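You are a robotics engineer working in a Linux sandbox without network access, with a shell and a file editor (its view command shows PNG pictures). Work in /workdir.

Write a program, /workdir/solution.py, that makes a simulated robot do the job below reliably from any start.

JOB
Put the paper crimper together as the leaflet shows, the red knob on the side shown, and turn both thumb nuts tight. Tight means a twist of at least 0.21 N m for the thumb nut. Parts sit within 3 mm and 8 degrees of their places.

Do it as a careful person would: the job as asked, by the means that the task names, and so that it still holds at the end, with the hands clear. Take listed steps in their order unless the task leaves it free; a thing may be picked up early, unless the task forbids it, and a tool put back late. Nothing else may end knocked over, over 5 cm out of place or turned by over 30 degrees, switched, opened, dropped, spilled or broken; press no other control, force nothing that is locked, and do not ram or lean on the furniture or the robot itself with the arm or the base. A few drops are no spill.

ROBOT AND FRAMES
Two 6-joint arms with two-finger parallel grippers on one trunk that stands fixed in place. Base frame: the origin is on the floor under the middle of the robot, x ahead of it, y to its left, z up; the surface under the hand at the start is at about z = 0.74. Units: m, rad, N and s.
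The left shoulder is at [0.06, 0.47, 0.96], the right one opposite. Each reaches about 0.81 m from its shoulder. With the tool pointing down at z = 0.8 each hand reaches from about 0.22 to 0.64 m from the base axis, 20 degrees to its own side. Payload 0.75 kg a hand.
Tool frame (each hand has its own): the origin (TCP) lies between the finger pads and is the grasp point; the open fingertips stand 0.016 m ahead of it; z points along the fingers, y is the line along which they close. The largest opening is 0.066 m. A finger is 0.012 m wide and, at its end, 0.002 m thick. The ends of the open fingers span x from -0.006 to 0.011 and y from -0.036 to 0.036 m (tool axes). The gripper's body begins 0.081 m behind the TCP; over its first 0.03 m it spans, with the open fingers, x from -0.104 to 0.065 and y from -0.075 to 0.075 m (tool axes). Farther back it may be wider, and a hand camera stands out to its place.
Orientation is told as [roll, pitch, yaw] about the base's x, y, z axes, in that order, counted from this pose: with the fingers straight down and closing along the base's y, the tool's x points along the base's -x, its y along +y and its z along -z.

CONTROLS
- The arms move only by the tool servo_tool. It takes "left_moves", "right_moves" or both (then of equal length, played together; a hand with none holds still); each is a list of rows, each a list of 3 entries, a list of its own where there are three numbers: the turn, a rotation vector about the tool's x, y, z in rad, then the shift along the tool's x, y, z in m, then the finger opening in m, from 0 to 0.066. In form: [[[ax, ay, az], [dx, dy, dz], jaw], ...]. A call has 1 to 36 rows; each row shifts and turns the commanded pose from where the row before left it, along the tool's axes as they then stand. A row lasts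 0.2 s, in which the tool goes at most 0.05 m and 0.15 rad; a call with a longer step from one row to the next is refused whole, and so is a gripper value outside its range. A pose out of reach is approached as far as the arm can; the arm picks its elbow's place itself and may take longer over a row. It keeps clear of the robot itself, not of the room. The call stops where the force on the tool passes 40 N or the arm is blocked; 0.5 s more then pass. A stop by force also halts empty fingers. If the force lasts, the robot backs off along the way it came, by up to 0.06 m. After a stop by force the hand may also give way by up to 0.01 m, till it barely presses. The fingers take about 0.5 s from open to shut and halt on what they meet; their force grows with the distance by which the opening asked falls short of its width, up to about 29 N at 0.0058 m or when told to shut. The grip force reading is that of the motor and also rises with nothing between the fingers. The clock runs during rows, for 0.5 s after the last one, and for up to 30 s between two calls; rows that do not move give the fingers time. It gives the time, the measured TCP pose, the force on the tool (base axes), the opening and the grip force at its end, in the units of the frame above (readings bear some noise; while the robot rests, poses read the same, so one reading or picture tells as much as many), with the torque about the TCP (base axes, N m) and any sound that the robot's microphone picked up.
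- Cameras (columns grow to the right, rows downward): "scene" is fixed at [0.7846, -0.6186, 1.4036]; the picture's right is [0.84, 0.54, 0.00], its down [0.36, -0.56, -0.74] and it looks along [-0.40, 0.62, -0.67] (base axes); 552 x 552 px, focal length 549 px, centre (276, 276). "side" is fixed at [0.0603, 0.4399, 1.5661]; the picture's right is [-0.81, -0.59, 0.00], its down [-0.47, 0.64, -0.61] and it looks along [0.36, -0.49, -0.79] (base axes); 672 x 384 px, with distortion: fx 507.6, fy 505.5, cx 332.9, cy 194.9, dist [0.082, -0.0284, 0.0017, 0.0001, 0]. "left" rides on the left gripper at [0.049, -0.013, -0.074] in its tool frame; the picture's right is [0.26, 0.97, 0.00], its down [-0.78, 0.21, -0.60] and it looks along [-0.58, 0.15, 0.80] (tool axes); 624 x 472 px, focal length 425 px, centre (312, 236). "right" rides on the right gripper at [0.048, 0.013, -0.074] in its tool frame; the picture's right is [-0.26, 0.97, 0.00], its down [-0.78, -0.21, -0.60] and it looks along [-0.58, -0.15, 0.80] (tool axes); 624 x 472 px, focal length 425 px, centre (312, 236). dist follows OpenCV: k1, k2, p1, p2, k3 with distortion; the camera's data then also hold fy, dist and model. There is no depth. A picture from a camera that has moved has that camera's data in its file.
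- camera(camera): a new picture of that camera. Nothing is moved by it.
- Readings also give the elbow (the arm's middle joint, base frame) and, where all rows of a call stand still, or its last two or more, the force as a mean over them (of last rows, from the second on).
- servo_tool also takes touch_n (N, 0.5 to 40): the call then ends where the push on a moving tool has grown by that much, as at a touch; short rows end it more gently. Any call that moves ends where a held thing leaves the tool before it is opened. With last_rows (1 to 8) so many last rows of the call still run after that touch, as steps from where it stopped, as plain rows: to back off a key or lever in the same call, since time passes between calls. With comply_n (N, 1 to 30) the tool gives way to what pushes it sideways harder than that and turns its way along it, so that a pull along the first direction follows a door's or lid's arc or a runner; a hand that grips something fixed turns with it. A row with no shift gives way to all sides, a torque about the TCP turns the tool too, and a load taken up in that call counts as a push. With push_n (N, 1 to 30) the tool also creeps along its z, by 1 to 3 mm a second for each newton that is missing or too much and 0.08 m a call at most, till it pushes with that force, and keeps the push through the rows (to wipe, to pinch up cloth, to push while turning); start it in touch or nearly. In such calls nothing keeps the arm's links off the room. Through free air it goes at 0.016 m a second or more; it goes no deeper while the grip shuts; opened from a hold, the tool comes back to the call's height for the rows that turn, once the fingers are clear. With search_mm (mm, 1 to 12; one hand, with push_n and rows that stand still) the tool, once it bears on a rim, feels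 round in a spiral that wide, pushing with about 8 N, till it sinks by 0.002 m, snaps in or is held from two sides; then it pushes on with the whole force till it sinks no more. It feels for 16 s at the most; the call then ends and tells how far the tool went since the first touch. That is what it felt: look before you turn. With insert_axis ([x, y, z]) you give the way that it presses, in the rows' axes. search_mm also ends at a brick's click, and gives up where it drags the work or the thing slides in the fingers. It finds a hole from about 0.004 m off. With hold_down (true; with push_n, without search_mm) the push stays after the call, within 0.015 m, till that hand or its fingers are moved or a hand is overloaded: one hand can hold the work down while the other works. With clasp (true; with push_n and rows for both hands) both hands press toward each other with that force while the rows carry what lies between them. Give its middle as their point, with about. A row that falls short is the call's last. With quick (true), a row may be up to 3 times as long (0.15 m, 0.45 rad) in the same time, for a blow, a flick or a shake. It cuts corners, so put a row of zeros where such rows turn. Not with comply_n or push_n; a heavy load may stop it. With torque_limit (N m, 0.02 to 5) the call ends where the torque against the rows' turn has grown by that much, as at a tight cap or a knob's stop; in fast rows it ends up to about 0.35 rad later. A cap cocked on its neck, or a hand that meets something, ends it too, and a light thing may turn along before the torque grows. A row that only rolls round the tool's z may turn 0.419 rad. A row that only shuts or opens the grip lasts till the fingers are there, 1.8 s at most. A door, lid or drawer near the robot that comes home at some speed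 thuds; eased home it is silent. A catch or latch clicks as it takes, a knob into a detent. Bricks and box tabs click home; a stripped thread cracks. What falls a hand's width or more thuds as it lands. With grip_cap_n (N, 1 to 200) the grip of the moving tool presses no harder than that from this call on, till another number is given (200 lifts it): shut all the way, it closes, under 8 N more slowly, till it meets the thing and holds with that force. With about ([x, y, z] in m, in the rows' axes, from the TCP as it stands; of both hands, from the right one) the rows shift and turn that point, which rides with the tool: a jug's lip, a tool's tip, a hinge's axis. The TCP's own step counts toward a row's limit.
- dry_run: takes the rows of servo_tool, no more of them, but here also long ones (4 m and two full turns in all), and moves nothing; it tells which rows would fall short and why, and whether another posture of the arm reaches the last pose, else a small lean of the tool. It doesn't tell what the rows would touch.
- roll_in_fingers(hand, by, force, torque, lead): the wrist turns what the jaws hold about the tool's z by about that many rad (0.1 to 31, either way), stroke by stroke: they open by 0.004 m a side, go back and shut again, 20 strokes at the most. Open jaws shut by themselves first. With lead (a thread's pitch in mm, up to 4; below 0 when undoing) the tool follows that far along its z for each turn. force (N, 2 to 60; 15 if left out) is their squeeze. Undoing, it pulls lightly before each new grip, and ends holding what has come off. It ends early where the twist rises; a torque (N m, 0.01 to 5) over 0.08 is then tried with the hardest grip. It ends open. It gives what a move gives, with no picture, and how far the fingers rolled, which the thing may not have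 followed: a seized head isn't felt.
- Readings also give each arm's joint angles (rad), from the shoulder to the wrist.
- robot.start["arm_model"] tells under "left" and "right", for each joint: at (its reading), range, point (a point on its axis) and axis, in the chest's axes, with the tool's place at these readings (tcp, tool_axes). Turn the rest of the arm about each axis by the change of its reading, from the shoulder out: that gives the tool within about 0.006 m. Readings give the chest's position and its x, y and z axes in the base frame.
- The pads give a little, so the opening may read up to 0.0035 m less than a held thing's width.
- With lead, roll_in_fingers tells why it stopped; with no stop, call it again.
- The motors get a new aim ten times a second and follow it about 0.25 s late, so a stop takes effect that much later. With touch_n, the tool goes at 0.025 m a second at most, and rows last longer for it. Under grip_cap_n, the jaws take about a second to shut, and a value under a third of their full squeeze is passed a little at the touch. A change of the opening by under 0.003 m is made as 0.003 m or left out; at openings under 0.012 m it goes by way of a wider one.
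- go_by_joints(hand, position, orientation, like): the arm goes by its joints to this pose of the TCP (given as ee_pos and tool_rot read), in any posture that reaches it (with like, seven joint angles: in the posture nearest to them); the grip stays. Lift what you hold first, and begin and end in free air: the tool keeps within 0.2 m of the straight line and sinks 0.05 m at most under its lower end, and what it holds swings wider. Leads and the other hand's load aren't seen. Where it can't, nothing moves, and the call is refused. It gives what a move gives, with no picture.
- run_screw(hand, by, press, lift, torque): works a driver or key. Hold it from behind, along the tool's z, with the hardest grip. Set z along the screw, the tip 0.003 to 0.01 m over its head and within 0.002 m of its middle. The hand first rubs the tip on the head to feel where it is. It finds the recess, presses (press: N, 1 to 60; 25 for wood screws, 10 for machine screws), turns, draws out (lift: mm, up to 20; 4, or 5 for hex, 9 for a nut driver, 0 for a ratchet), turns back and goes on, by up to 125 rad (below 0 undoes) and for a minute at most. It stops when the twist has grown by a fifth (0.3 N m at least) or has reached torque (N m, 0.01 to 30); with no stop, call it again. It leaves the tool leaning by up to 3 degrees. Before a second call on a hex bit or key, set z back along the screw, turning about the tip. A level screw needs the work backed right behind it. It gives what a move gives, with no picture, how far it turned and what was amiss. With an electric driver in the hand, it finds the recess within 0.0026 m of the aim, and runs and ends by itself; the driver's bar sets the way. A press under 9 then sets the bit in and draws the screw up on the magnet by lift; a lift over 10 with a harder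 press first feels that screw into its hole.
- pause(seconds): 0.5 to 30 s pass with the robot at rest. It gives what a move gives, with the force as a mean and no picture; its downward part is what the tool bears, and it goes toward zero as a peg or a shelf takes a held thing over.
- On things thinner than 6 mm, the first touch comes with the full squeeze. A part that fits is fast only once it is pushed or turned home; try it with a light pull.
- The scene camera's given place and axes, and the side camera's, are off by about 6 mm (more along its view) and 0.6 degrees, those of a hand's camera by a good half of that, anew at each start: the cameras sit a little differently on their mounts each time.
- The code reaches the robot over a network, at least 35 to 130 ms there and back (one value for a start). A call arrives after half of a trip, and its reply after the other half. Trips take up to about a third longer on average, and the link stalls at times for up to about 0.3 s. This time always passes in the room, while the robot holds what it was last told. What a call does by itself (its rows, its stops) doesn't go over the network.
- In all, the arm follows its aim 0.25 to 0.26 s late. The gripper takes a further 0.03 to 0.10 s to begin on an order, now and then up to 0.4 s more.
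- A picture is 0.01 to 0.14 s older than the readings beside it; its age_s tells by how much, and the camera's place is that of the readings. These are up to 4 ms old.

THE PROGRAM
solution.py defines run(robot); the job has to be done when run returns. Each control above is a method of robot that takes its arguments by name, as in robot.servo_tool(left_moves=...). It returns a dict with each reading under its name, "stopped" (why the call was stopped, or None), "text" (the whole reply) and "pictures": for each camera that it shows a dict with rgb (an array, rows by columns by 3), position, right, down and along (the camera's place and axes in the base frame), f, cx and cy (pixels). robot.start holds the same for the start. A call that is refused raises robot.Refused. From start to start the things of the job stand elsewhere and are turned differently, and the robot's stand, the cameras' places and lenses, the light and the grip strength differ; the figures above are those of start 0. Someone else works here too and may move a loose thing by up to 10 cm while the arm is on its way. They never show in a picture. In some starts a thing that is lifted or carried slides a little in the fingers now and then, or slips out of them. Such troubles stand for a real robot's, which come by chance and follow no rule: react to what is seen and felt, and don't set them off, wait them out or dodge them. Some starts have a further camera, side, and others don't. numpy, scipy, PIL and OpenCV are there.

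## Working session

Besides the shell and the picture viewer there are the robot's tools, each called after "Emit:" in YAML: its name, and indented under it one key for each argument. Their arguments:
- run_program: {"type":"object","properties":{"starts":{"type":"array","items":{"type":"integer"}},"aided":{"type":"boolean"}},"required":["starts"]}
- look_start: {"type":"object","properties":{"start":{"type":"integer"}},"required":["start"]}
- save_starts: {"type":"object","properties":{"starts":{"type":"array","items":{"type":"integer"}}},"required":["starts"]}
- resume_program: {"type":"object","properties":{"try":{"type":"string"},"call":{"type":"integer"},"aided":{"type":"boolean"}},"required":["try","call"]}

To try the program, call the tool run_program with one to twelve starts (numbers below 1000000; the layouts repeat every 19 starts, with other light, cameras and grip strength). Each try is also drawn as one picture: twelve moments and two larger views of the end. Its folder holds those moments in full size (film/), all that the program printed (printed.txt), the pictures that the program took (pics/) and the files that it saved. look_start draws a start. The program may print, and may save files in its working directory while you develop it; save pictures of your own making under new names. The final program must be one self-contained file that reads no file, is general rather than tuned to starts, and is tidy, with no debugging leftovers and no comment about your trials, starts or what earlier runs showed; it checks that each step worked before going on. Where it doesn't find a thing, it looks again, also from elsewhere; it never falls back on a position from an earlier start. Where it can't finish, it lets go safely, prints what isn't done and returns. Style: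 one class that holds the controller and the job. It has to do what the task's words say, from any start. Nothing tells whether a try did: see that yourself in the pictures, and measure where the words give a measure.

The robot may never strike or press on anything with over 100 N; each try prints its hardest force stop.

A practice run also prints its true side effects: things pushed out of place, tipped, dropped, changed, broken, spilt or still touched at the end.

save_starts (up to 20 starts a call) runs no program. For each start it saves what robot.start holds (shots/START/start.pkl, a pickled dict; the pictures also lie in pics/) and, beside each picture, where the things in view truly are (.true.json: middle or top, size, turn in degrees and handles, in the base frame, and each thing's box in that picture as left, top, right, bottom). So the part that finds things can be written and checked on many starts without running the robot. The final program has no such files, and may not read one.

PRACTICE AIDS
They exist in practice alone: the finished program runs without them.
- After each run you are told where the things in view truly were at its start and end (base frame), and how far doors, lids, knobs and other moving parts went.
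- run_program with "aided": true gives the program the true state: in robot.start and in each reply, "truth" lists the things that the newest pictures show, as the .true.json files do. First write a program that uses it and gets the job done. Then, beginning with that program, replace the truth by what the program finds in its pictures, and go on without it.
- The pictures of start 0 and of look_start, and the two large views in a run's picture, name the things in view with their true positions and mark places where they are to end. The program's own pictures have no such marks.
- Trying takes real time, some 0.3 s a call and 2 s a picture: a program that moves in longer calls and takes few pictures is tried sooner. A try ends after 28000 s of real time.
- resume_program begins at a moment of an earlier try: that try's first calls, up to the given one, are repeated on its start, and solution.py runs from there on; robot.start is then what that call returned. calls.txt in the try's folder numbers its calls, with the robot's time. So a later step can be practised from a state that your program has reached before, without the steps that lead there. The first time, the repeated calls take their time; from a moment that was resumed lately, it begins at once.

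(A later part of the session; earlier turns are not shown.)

View /workdir/v/scenes_a.png

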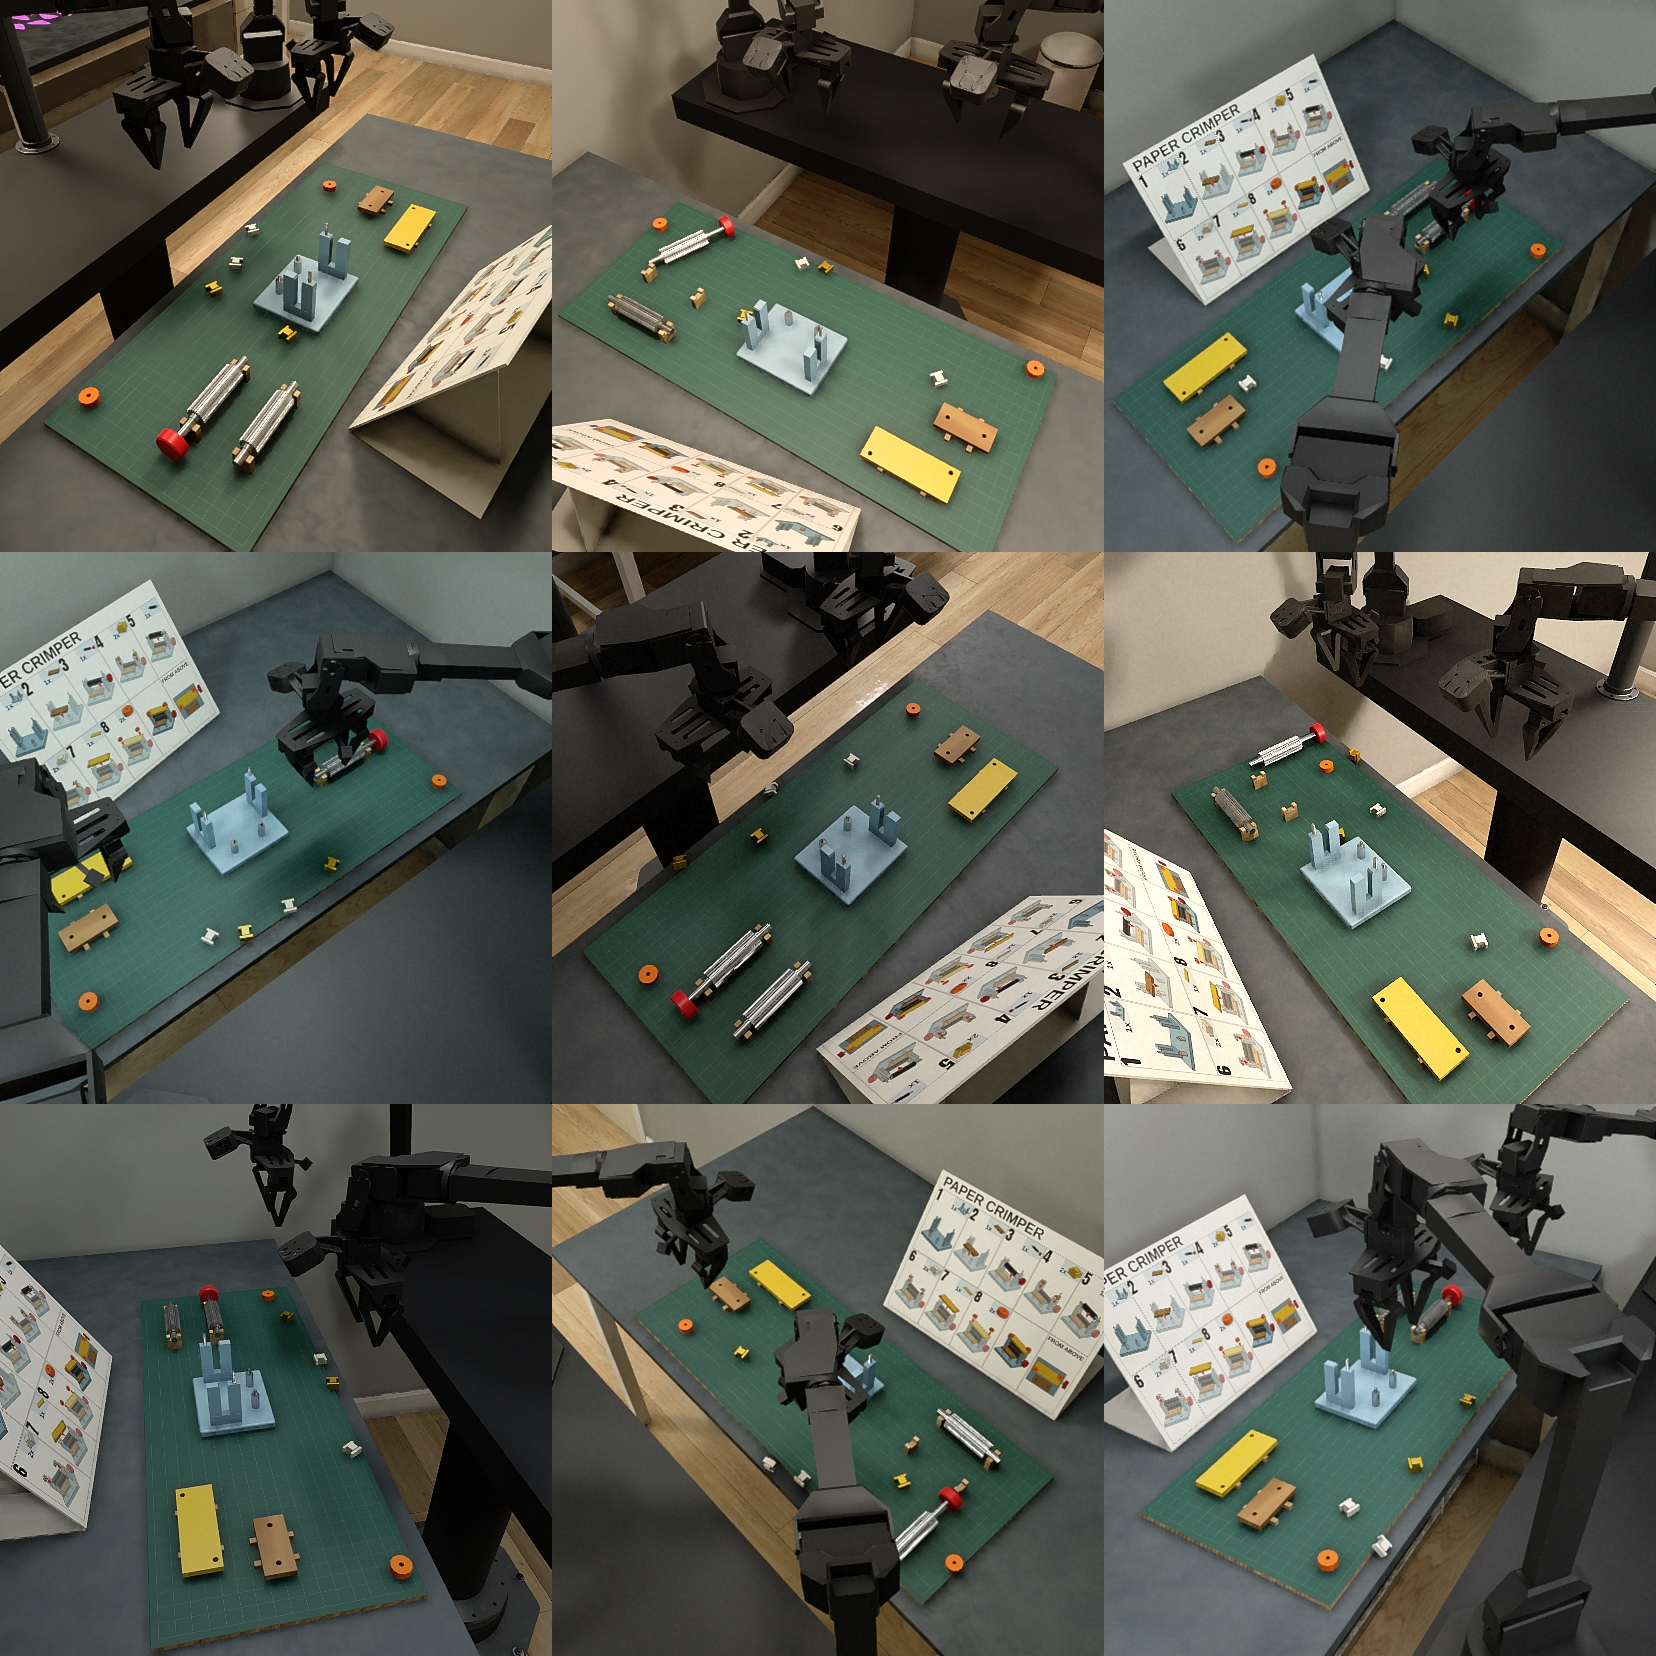

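View /workdir/v/scenes_b.png

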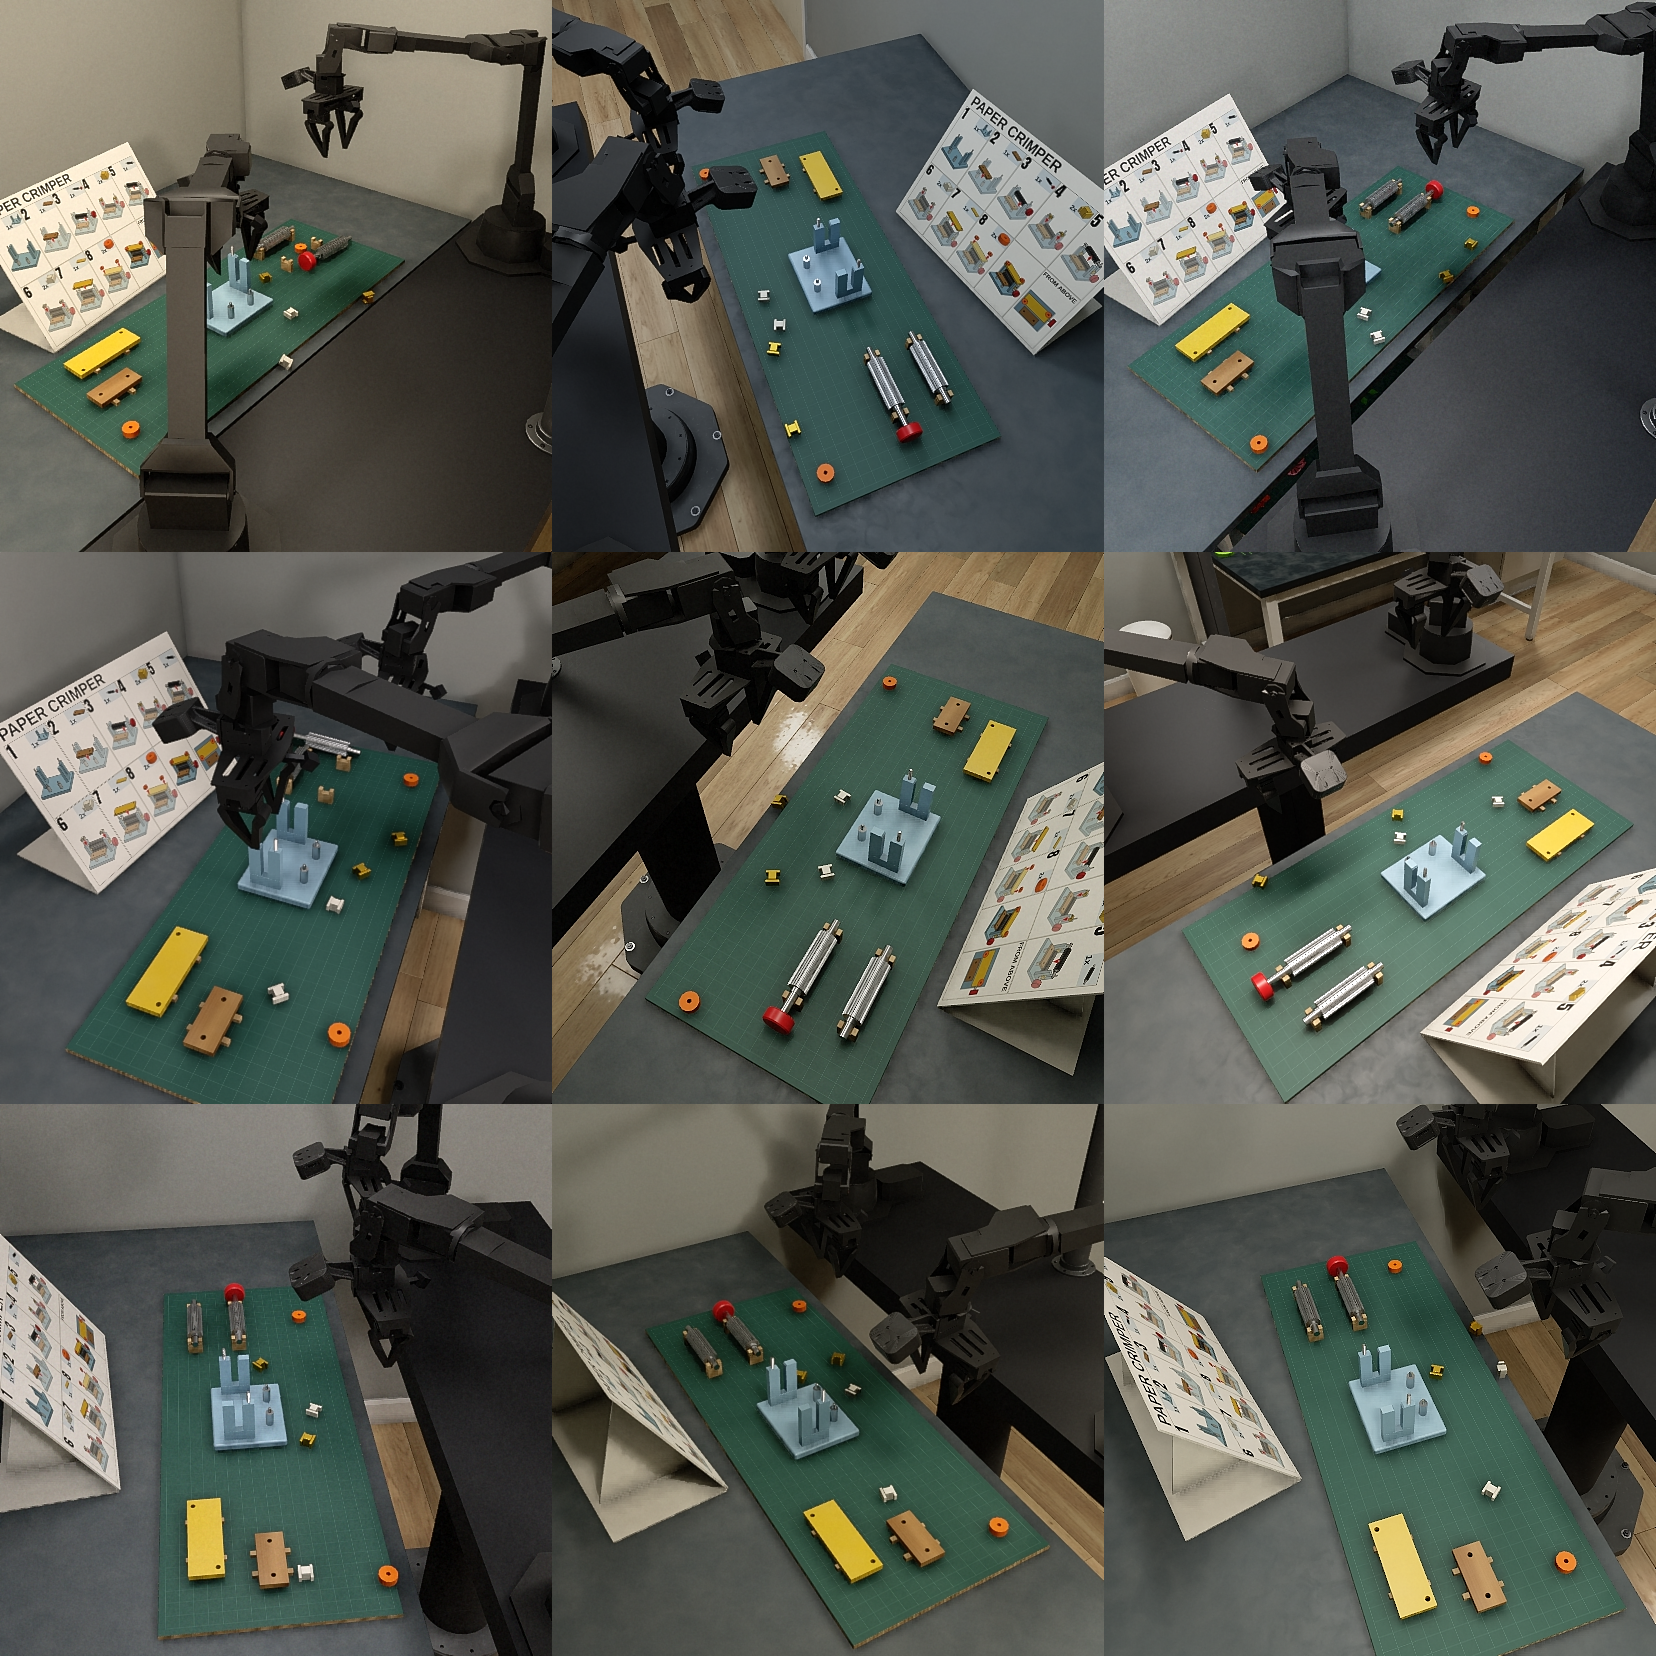

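```bash
cd /workdir
cat > solution.py <<'E'
import numpy as np, pickle, time, os
from scipy.spatial.transform import Rotation as Rot
R0=np.array([[-1,0,0],[0,1,0],[0,0,-1.]])
def rmat(rpy): return Rot.from_euler('xyz',rpy).as_matrix()@R0
def run(robot):
    print(os.getcwd(), [a for a in dir(robot) if not a.startswith('_')])
    st=robot.start
    print(st.get('truth'))
    log=[]
    cmd={h:(np.array(st[h+'_ee_pos']),rmat(st[h+'_tool_rot'])) for h in('left','right')}
    def go(h,p,rpy,jaw=0.066):
        p0,Ra=cmd[h]; Rb=rmat(rpy); p=np.array(p)
        rv=Rot.from_matrix(Ra.T@Rb).as_rotvec()
        n=int(max(np.linalg.norm(p-p0)/0.035,np.linalg.norm(rv)/0.12))+1
        rows=[];R=Ra
        for i in range(n):
            rows.append([(rv/n).tolist(),(R.T@(p-p0)/n).tolist(),jaw])
            R=R@Rot.from_rotvec(rv/n).as_matrix()
        r=robot.servo_tool(**{h+'_moves':rows})
        cmd[h]=(p,Rb)
        print('CMD',h,p,rpy,'->',r[h+'_ee_pos'],r[h+'_tool_rot'],r['stopped'],r['time_s'],list(r['pictures'].keys()))
        log.append(r)
        return r
    def pic(c):
        r=robot.camera(camera=c); log.append(r); print(c,list(r.keys()),r['time_s']); return r
    r=go('right',[0.5,-0.1,1.05],[0,-1.2,0]); print(r['text'])
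    r=pic('right'); print(r['text'])
    go('right',[0.55,-0.12,0.98],[0,-1.2,0]); pic('right')
    go('right',[0.55,-0.0,0.98],[0,-1.2,0]); pic('right')
    go('right',[0.45,-0.2,0.98],[0,0,0]); pic('right')
    go('right',[0.49,-0.29,0.86],[0,0,0]); pic('right')
    go('right',[0.49,-0.2,0.95],[0,0,0]);
    go('right',[0.47,-0.025,0.93],[0,0,0]); pic('right')
    go('right',[0.33,-0.1,0.9],[0,0,0]); 
    go('right',[0.33,-0.1,0.81],[0,0,0]); pic('right')
    go('right',[0.33,-0.2,0.95],[0,0,0]); 
    go('left',[0.46,0.285,0.85],[0,0,0]); pic('left')
    go('left',[0.55,0.235,0.85],[0,0,0]); pic('left')
    go('left',[0.346,0.287,0.81],[0,0,0]); pic('left')
    pickle.dump(log,open('log.pkl','wb'))
E
```

```text
(no output)
```

Emit:
run_program:
  starts: [0]
  aided: true

```text
start 0: the program crashed; ended at 3 s after 2 calls; force stops 0; side effects: none; picture: runs/002_start0/film.png
truly, at the start (base frame, m): roller with red knob middle [0.469, -0.3, 0.777], turned -90.0 degrees; plain roller middle [0.554, -0.285, 0.777], turned -90.0 degrees; brass spacer block middle [0.328, -0.103, 0.758], turned -23.0 degrees; nylon pressure block middle [0.289, 0.073, 0.757], turned 144.0 degrees; brass spacer block middle [0.49, -0.126, 0.758], turned -10.0 degrees; nylon pressure block middle [0.32, -0.025, 0.757], turned -65.0 degrees; crimper bridge middle [0.55, 0.235, 0.761], turned -90.0 degrees; feed plate middle [0.455, 0.285, 0.762], turned -90.0 degrees; thumb nut middle [0.346, 0.287, 0.756], turned -79.0 degrees; thumb nut middle [0.312, -0.375, 0.756], turned 123.0 degrees; crimper frame middle [0.468, -0.025, 0.808], turned -90.0 degrees; crimper project board middle [0.45, -0.025, 0.759], turned -90.0 degrees
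truly, at the end (base frame, m): roller with red knob middle [0.469, -0.3, 0.777], turned -90.0 degrees; plain roller middle [0.554, -0.285, 0.777], turned -90.0 degrees; brass spacer block middle [0.328, -0.103, 0.758], turned -23.0 degrees; nylon pressure block middle [0.289, 0.073, 0.757], turned 144.0 degrees; brass spacer block middle [0.49, -0.126, 0.758], turned -10.0 degrees; nylon pressure block middle [0.32, -0.025, 0.757], turned -65.0 degrees; crimper bridge middle [0.55, 0.235, 0.761], turned -90.0 degrees; feed plate middle [0.455, 0.285, 0.762], turned -90.0 degrees; thumb nut middle [0.346, 0.287, 0.756], turned -79.0 degrees; thumb nut middle [0.312, -0.375, 0.756], turned 123.0 degrees; crimper frame middle [0.468, -0.025, 0.808], turned -90.0 degrees; crimper project board middle [0.45, -0.025, 0.759], turned -90.0 degrees; crimper leaflet middle [0.766, -0.025, 0.873], turned -98.0 degrees
tilt': 0, 'foot_top_z': [0.749, 0.768]}, {'name': 'nylon pressure block', 'centre': [0.32, -0.025, 0.757], 'size': [0.021, 0.022, 0.016], 'yaw': -65.0, 'tilt': 0, 'foot_top_z': [0.749, 0.765]}, {'name': 'crimper bridge', 'centre': [0.55, 0.235, 0.761], 'size': [0.14, 0.052, 0.009], 'yaw': -90.0, 'tilt': 0, 'foot_top_z': [0.757, 0.766]}, {'name': 'feed plate', 'centre': [0.455, 0.285, 0.762], 'size': [0.09, 0.042, 0.01], 'yaw': -90.0, 'tilt': 0, 'foot_top_z': [0.757, 0.767]}, {'name': 'thumb nut', 'centre': [0.346, 0.287, 0.756], 'size': [0.028, 0.028, 0.015], 'yaw': -79.0, 'tilt': 0, 'foot_top_z': [0.749, 0.764]}, {'name': 'thumb nut', 'centre': [0.312, -0.375, 0.756], 'size': [0.028, 0.028, 0.015], 'yaw': 123.0, 'tilt': 0, 'foot_top_z': [0.749, 0.764]}, {'name': 'crimper frame', 'centre': [0.468, -0.025, 0.808], 'size': [0.15, 0.125, 0.118], 'yaw': -90.0, 'tilt':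 0, 'foot_top_z': [0.749, 0.867]}, {'name': 'crimper project board', 'centre': [0.45, -0.025, 0.759], 'size': [0.82, 0.34, 0.039], 'yaw': -90.0, 'tilt': 0, 'foot_top_z': [0.74, 0.779]}]
CMD right [ 0.5  -0.1   1.05] [0, -1.2, 0] -> [0.4984, -0.1005, 1.0582] [0.047, -1.201, -0.045] None 2.8 []
time_s: 2.8
left_ee_pos: [0.3707, 0.194, 1.0044]
left_tool_rot: [0.009, 0.009, 0.0]
left_wrist_force: [-1.0, 0.6, -0.5]
left_wrist_torque: [-0.09, -0.07, -0.03]
left_opening: 0.0661
left_grasp_force: 0.0
left_joint angles: [0.726, 0.209, 0.0, 1.485, 0.0, 1.461, 0.726]
left_elbow: [0.15, 0.39, 1.241]
right_ee_pos: [0.4984, -0.1005, 1.0582]
right_tool_rot: [0.047, -1.201, -0.045]
right_wrist_force: [0.1, 1.2, 2.9]
right_wrist_torque: [-0.08, 0.02, -0.17]
right_opening: 0.0661
right_grasp_force: 0.1
right_joint angles: [0.97, 0.356, 0.0, 1.518, -1.332, 0.911, 1.693]
right_elbow: [0.1511, -0.338, 1.22]
right joints allow a turn about the tool's z of: [1.222, -4.712]
chest position: [-0.0001, 0.0001, 0.96]
chest axes: [[1.0, 0.0, 0.0], [0.0, 1.0, 0.0], [0.0, 0.0, 1.0]]
Traceback (most recent call last):
  File "solution.py", line 27, in run
    r=pic('right'); print(r['text'])
  File "solution.py", line 25, in pic
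    r=robot.camera(camera=c); log.append(r); print(c,list(r.keys()),r['time_s']); return r
                                                                    ~^^^^^^^^^^
KeyError: 'time_s'
```

```bash
cd /workdir; head -c 600 runs/002_start0/printed.txt; echo; ls -R runs | head -30; cat runs/002_start0/calls.txt; sed -i "s/print(c,list(r.keys()),r\['time_s'\])/print(c,list(r.keys()),r['text'])/" solution.py
```

```text
/workdir/runs/002_start0 ['Refused', 'start']
[{'name': 'roller with red knob', 'centre': [0.469, -0.3, 0.777], 'size': [0.174, 0.042, 0.042], 'yaw': -90.0, 'tilt': 7, 'foot_top_z': [0.753, 0.8]}, {'name': 'plain roller', 'centre': [0.554, -0.285, 0.777], 'size': [0.144, 0.03, 0.03], 'yaw': -90.0, 'tilt': 7, 'foot_top_z': [0.76, 0.794]}, {'name': 'brass spacer block', 'centre': [0.328, -0.103, 0.758], 'size': [0.021, 0.022, 0.019], 'yaw': -23.0, 'tilt': 0, 'foot_top_z': [0.749, 0.768]}, {'name': 'nylon pressure block', 'centre': [0.289, 0.073, 0.757], 'size': [0.021, 0.022, 0.016], 'yaw': 144.
runs:
002_start0

runs/002_start0:
calls.txt
film
film.png
pics
printed.txt
solution.py

runs/002_start0/film:
00_0s.png
01_0s.png
02_0s.png
03_0s.png
04_0s.png
05_0s.png
06_3s.png
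07_3s.png
08_3s.png
09_3s.png
10_3s.png
11_3s.png

runs/002_start0/pics:
000_left.json
000_left.png
000_right.json
000_right.png
1 2.8 s servo_tool
2 2.8 s camera
```

Emit:
run_program:
  starts: [0]

```text
start 0: the program ran to its end; ended at 23 s after 23 calls; force stops 0; side effects: none; picture: runs/003_start0/film.png
truly, at the start (base frame, m): roller with red knob middle [0.469, -0.3, 0.777], turned -90.0 degrees; plain roller middle [0.554, -0.285, 0.777], turned -90.0 degrees; brass spacer block middle [0.328, -0.103, 0.758], turned -23.0 degrees; nylon pressure block middle [0.289, 0.073, 0.757], turned 144.0 degrees; brass spacer block middle [0.49, -0.126, 0.758], turned -10.0 degrees; nylon pressure block middle [0.32, -0.025, 0.757], turned -65.0 degrees; crimper bridge middle [0.55, 0.235, 0.761], turned -90.0 degrees; feed plate middle [0.455, 0.285, 0.762], turned -90.0 degrees; thumb nut middle [0.346, 0.287, 0.756], turned -79.0 degrees; thumb nut middle [0.312, -0.375, 0.756], turned 123.0 degrees; crimper frame middle [0.468, -0.025, 0.808], turned -90.0 degrees; crimper project board middle [0.45, -0.025, 0.759], turned -90.0 degrees
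truly, at the end (base frame, m): roller with red knob middle [0.469, -0.3, 0.777], turned -90.0 degrees; plain roller middle [0.554, -0.285, 0.777], turned -90.0 degrees; brass spacer block middle [0.328, -0.103, 0.758], turned -23.0 degrees; nylon pressure block middle [0.289, 0.073, 0.757], turned 144.0 degrees; brass spacer block middle [0.49, -0.126, 0.758], turned -10.0 degrees; nylon pressure block middle [0.32, -0.025, 0.757], turned -65.0 degrees; crimper bridge middle [0.55, 0.235, 0.761], turned -90.0 degrees; feed plate middle [0.455, 0.285, 0.762], turned -90.0 degrees; thumb nut middle [0.346, 0.287, 0.756], turned -79.0 degrees; thumb nut middle [0.312, -0.375, 0.756], turned 123.0 degrees; crimper frame middle [0.468, -0.025, 0.808], turned -90.0 degrees; crimper project board middle [0.45, -0.025, 0.759], turned -90.0 degrees
ol_rot: [0.009, 0.009, 0.0]
left_wrist_force: [-1.0, 0.6, -0.5]
left_wrist_torque: [-0.09, -0.07, -0.03]
left_opening: 0.0661
left_grasp_force: 0.0
left_joint angles: [0.726, 0.209, 0.0, 1.485, 0.0, 1.461, 0.726]
left_elbow: [0.15, 0.39, 1.241]
right_ee_pos: [0.4984, -0.1005, 1.0582]
right_tool_rot: [0.047, -1.201, -0.045]
right_wrist_force: [0.1, 1.2, 2.9]
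right_wrist_torque: [-0.08, 0.02, -0.17]
right_opening: 0.0661
right_grasp_force: 0.1
right_joint angles: [0.97, 0.356, 0.0, 1.518, -1.332, 0.911, 1.693]
right_elbow: [0.1511, -0.338, 1.22]
right joints allow a turn about the tool's z of: [1.222, -4.712]
chest position: [-0.0001, 0.0001, 0.96]
chest axes: [[1.0, 0.0, 0.0], [0.0, 1.0, 0.0], [0.0, 0.0, 1.0]]
right ['stopped', 'text', 'taken', 'pictures'] taken
taken
CMD right [ 0.55 -0.12  0.98] [0, -1.2, 0] -> [0.5485, -0.1188, 0.9886] [0.037, -1.204, -0.037] None 4.0 []
right ['stopped', 'text', 'taken', 'pictures'] taken
CMD right [ 0.55 -0.    0.98] [0, -1.2, 0] -> [0.5507, -0.0038, 0.9827] [-0.002, -1.199, 0.006] None 5.4 []
right ['stopped', 'text', 'taken', 'pictures'] taken
CMD right [ 0.45 -0.2   0.98] [0, 0, 0] -> [0.4526, -0.1962, 0.9661] [-0.012, 0.014, 0.002] None 8.2 []
right ['stopped', 'text', 'taken', 'pictures'] taken
CMD right [ 0.49 -0.29  0.86] [0, 0, 0] -> [0.4904, -0.2862, 0.867] [0.014, -0.01, -0.002] None 9.8 []
right ['stopped', 'text', 'taken', 'pictures'] taken
CMD right [ 0.49 -0.2   0.95] [0, 0, 0] -> [0.489, -0.2014, 0.952] [0.012, -0.002, -0.001] None 11.2 []
CMD right [ 0.47  -0.025  0.93 ] [0, 0, 0] -> [0.4759, -0.0677, 0.9342] [0.0, 0.005, 0.0] None 12.9 []
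right ['stopped', 'text', 'taken', 'pictures'] taken
CMD right [ 0.33 -0.1   0.9 ] [0, 0, 0] -> [0.336, -0.1417, 0.8971] [-0.014, 0.014, 0.0] None 14.8 []
CMD right [ 0.33 -0.1   0.81] [0, 0, 0] -> [0.3372, -0.1409, 0.8234] [0.012, -0.01, -0.002] None 16.0 []
right ['stopped', 'text', 'taken', 'pictures'] taken
CMD right [ 0.33 -0.2   0.95] [0, 0, 0] -> [0.3337, -0.2396, 0.9479] [-0.004, 0.009, 0.0] None 17.6 []
CMD left [0.46  0.285 0.85 ] [0, 0, 0] -> [0.4608, 0.2821, 0.8591] [-0.011, -0.009, 0.0] None 19.3 []
left ['stopped', 'text', 'taken', 'pictures'] taken
CMD left [0.55  0.235 0.85 ] [0, 0, 0] -> [0.5478, 0.2357, 0.8514] [-0.007, -0.003, -0.002] None 20.6 []
left ['stopped', 'text', 'taken', 'pictures'] taken
CMD left [0.346 0.287 0.81 ] [0, 0, 0] -> [0.348, 0.2855, 0.803] [0.007, 0.017, -0.002] None 22.6 []
left ['stopped', 'text', 'taken', 'pictures'] taken
```

```bash
cd /workdir; ls runs/003_start0/pics; python3 -c "
import pickle
L=pickle.load(open('runs/003_start0/log.pkl','rb'))
for r in L:
    if 'time_s' in r and r['time_s'] in (12.9,): print(r['text']); print(r.keys())
"
cat > mont.py <<'E'
import sys, cv2, numpy as np
def mont(files,out,cols=2,scale=1.0,rot=False):
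    ims=[cv2.imread(f) if isinstance(f,str) else f for f in files]
    if rot: ims=[cv2.rotate(i,cv2.ROTATE_180) for i in ims]
    ims=[cv2.resize(i,None,fx=scale,fy=scale,interpolation=cv2.INTER_CUBIC if scale>1 else cv2.INTER_AREA) for i in ims]
    h=max(i.shape[0] for i in ims);w=max(i.shape[1] for i in ims)
    rows=(len(ims)+cols-1)//cols
    M=np.zeros((rows*h,cols*w,3),np.uint8)
    for k,i in enumerate(ims):
        i=i.copy()
        if isinstance(files[k],str): cv2.putText(i,files[k].split('/')[-1][:-4],(3,14),0,0.5,(0,255,255),1)
        M[k//cols*h:k//cols*h+i.shape[0],k%cols*w:k%cols*w+i.shape[1]]=i
    cv2.imwrite(out,M)
if __name__=='__main__':
    mont(sys.argv[4:],sys.argv[1],int(sys.argv[2]),float(sys.argv[3]))
E
python3 -c "
from mont import mont
import glob
f=sorted(glob.glob('runs/003_start0/pics/*.png'))
print(f)
f=[x for x in f if '/000_' not in x]
mont(f[:3],'v/a.png',2,1.5,True)
"
```

```text
000_left.json
000_left.png
000_right.json
000_right.png
000_scene.json
000_scene.png
000_side.json
000_side.png
002_right.json
002_right.png
004_right.json
004_right.png
007_right.json
007_right.png
009_right.json
009_right.png
011_right.json
011_right.png
015_right.json
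015_right.png
018_right.json
018_right.png
022_left.json
022_left.png
024_left.json
024_left.png
026_left.json
026_left.png
time_s: 12.9
left_ee_pos: [0.3705, 0.1938, 1.0046]
left_tool_rot: [0.01, 0.009, -0.002]
left_wrist_force: [-0.9, 0.4, 0.1]
left_wrist_torque: [-0.06, -0.03, -0.03]
left_opening: 0.0661
left_grasp_force: 0.1
left_joint angles: [0.728, 0.209, 0.0, 1.485, -0.002, 1.461, 0.726]
left_elbow: [0.15, 0.39, 1.241]
right_ee_pos: [0.4759, -0.0677, 0.9342]
right_tool_rot: [0.0, 0.005, 0.0]
right_wrist_force: [-6.4, -5.9, -1.6]
right_wrist_torque: [0.13, -0.09, -0.01]
right_opening: 0.0661
right_grasp_force: 0.0
right_joint angles: [0.768, 1.033, 0.0, 0.297, 0.005, 1.817, 0.768]
right_elbow: [0.267, -0.2701, 1.0619]
right hand out of reach, approached as far as the arm can: row 5 (row 5: the arm is stretched; short by 0.013 m and 0.0 rad)
right joints allow a turn about the tool's z of: [2.269, -3.84]
chest position: [-0.0001, 0.0001, 0.96]
chest axes: [[1.0, 0.0, 0.0], [0.0, 1.0, 0.0], [0.0, 0.0, 1.0]]
dict_keys(['stopped', 'text', 'time_s', 'left_ee_pos', 'left_tool_rot', 'left_wrist_force', 'left_wrist_torque', 'left_opening', 'left_grasp_force', 'left_joint angles', 'left_elbow', 'right_ee_pos', 'right_tool_rot', 'right_wrist_force', 'right_wrist_torque', 'right_opening', 'right_grasp_force', 'right_joint angles', 'right_elbow', 'right hand out of reach, approached as far as the arm can', "right joints allow a turn about the tool's z of", 'chest position', 'chest axes', 'pictures'])
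['runs/003_start0/pics/000_left.png', 'runs/003_start0/pics/000_right.png', 'runs/003_start0/pics/000_scene.png', 'runs/003_start0/pics/000_side.png', 'runs/003_start0/pics/002_right.png', 'runs/003_start0/pics/004_right.png', 'runs/003_start0/pics/007_right.png', 'runs/003_start0/pics/009_right.png', 'runs/003_start0/pics/011_right.png', 'runs/003_start0/pics/015_right.png', 'runs/003_start0/pics/018_right.png', 'runs/003_start0/pics/022_left.png', 'runs/003_start0/pics/024_left.png', 'runs/003_start0/pics/026_left.png']
```

View /workdir/v/a.png

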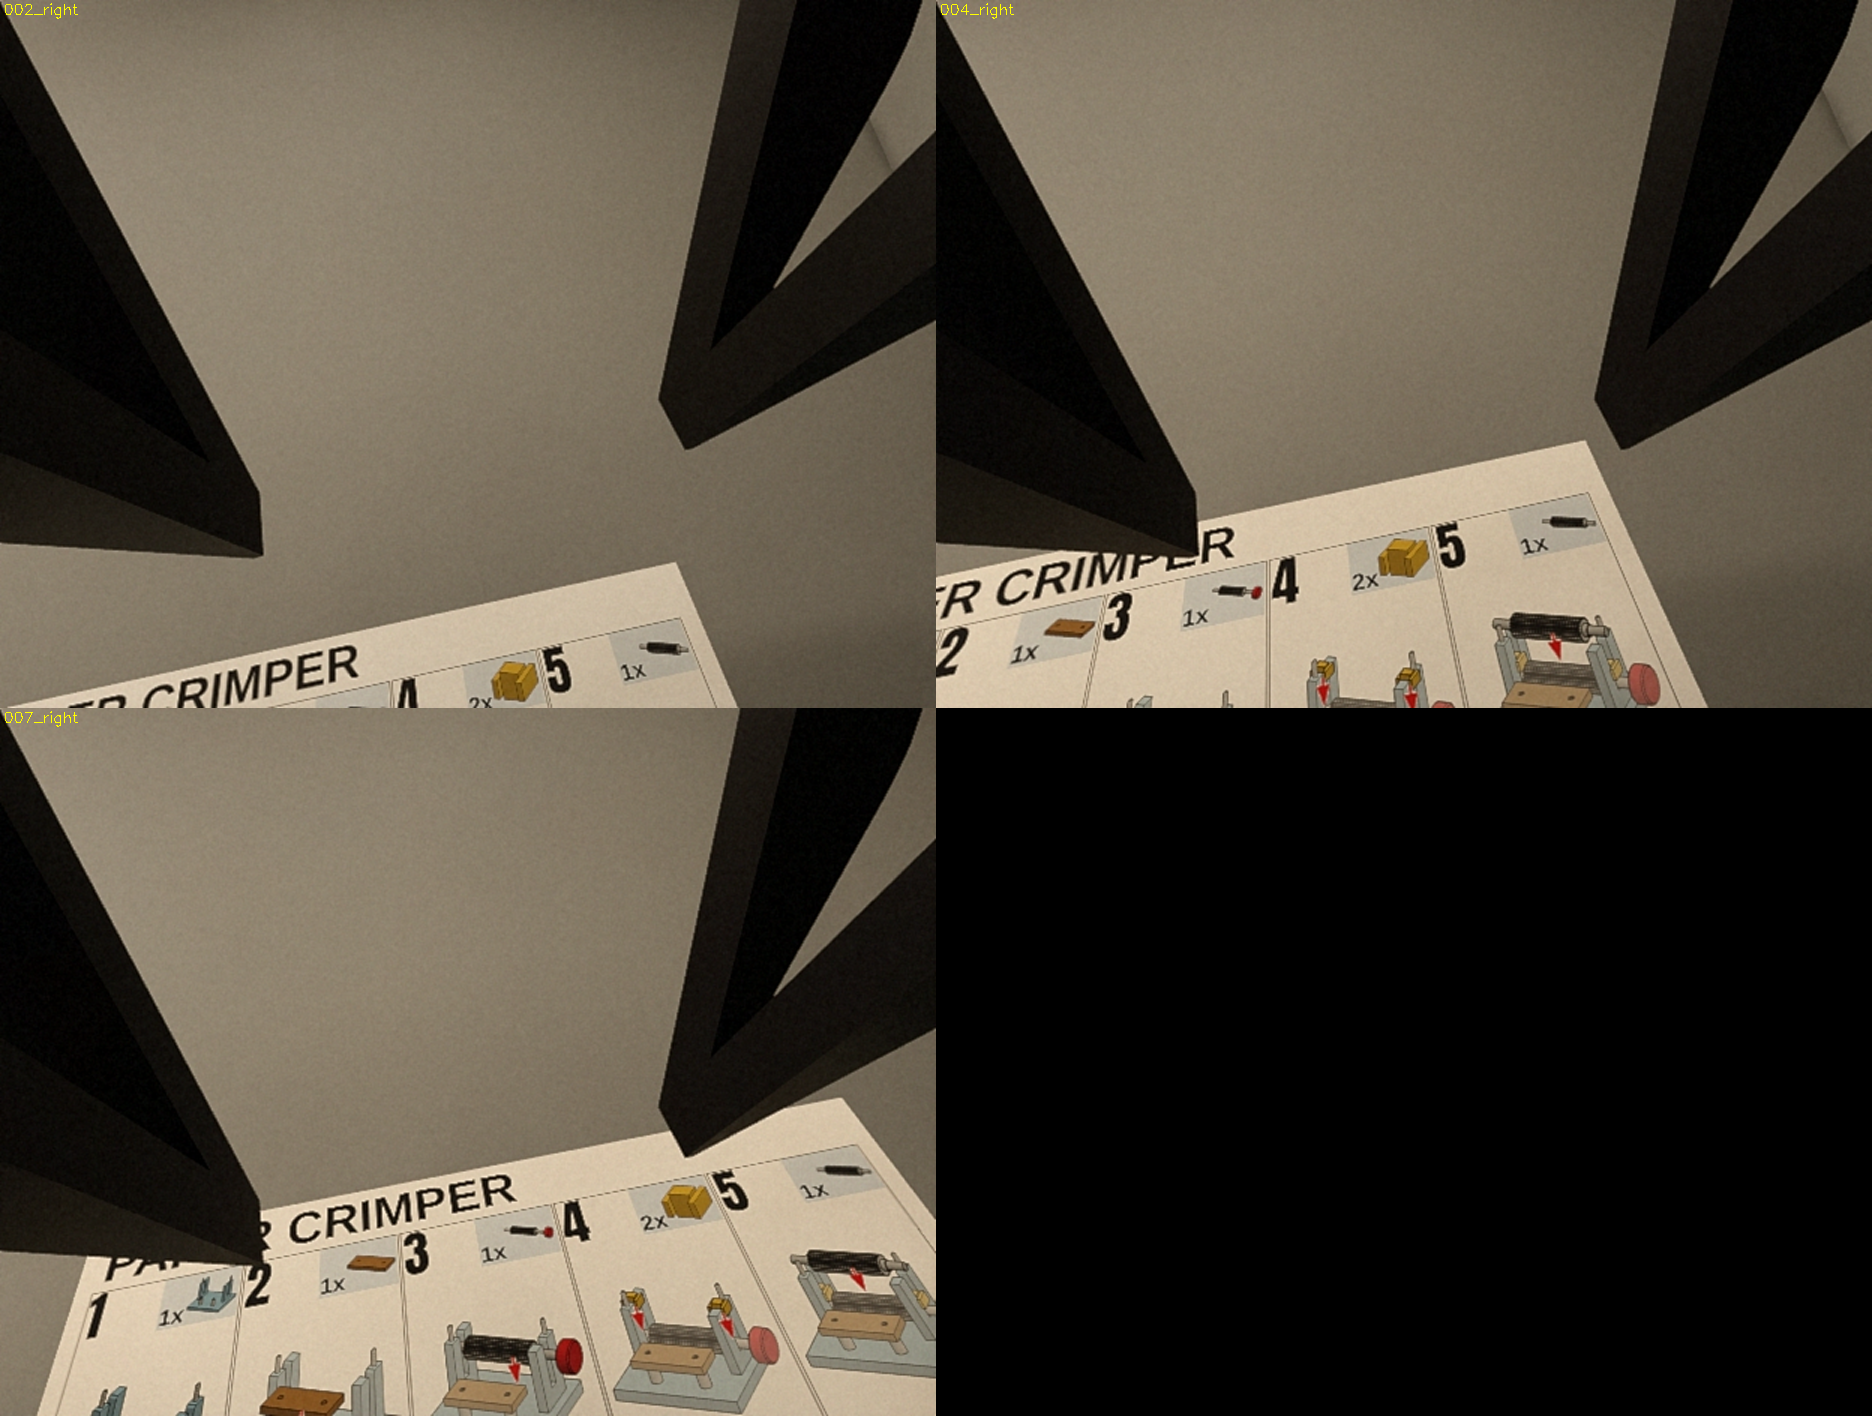

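```bash
cd /workdir; python3 -c "
from mont import mont
import glob
f=sorted(glob.glob('runs/003_start0/pics/*.png'))
f=[x for x in f if '/000_' not in x]
mont(f[4:10],'v/a.png',3,1.0,True)
"
```

```text
(no output)
```

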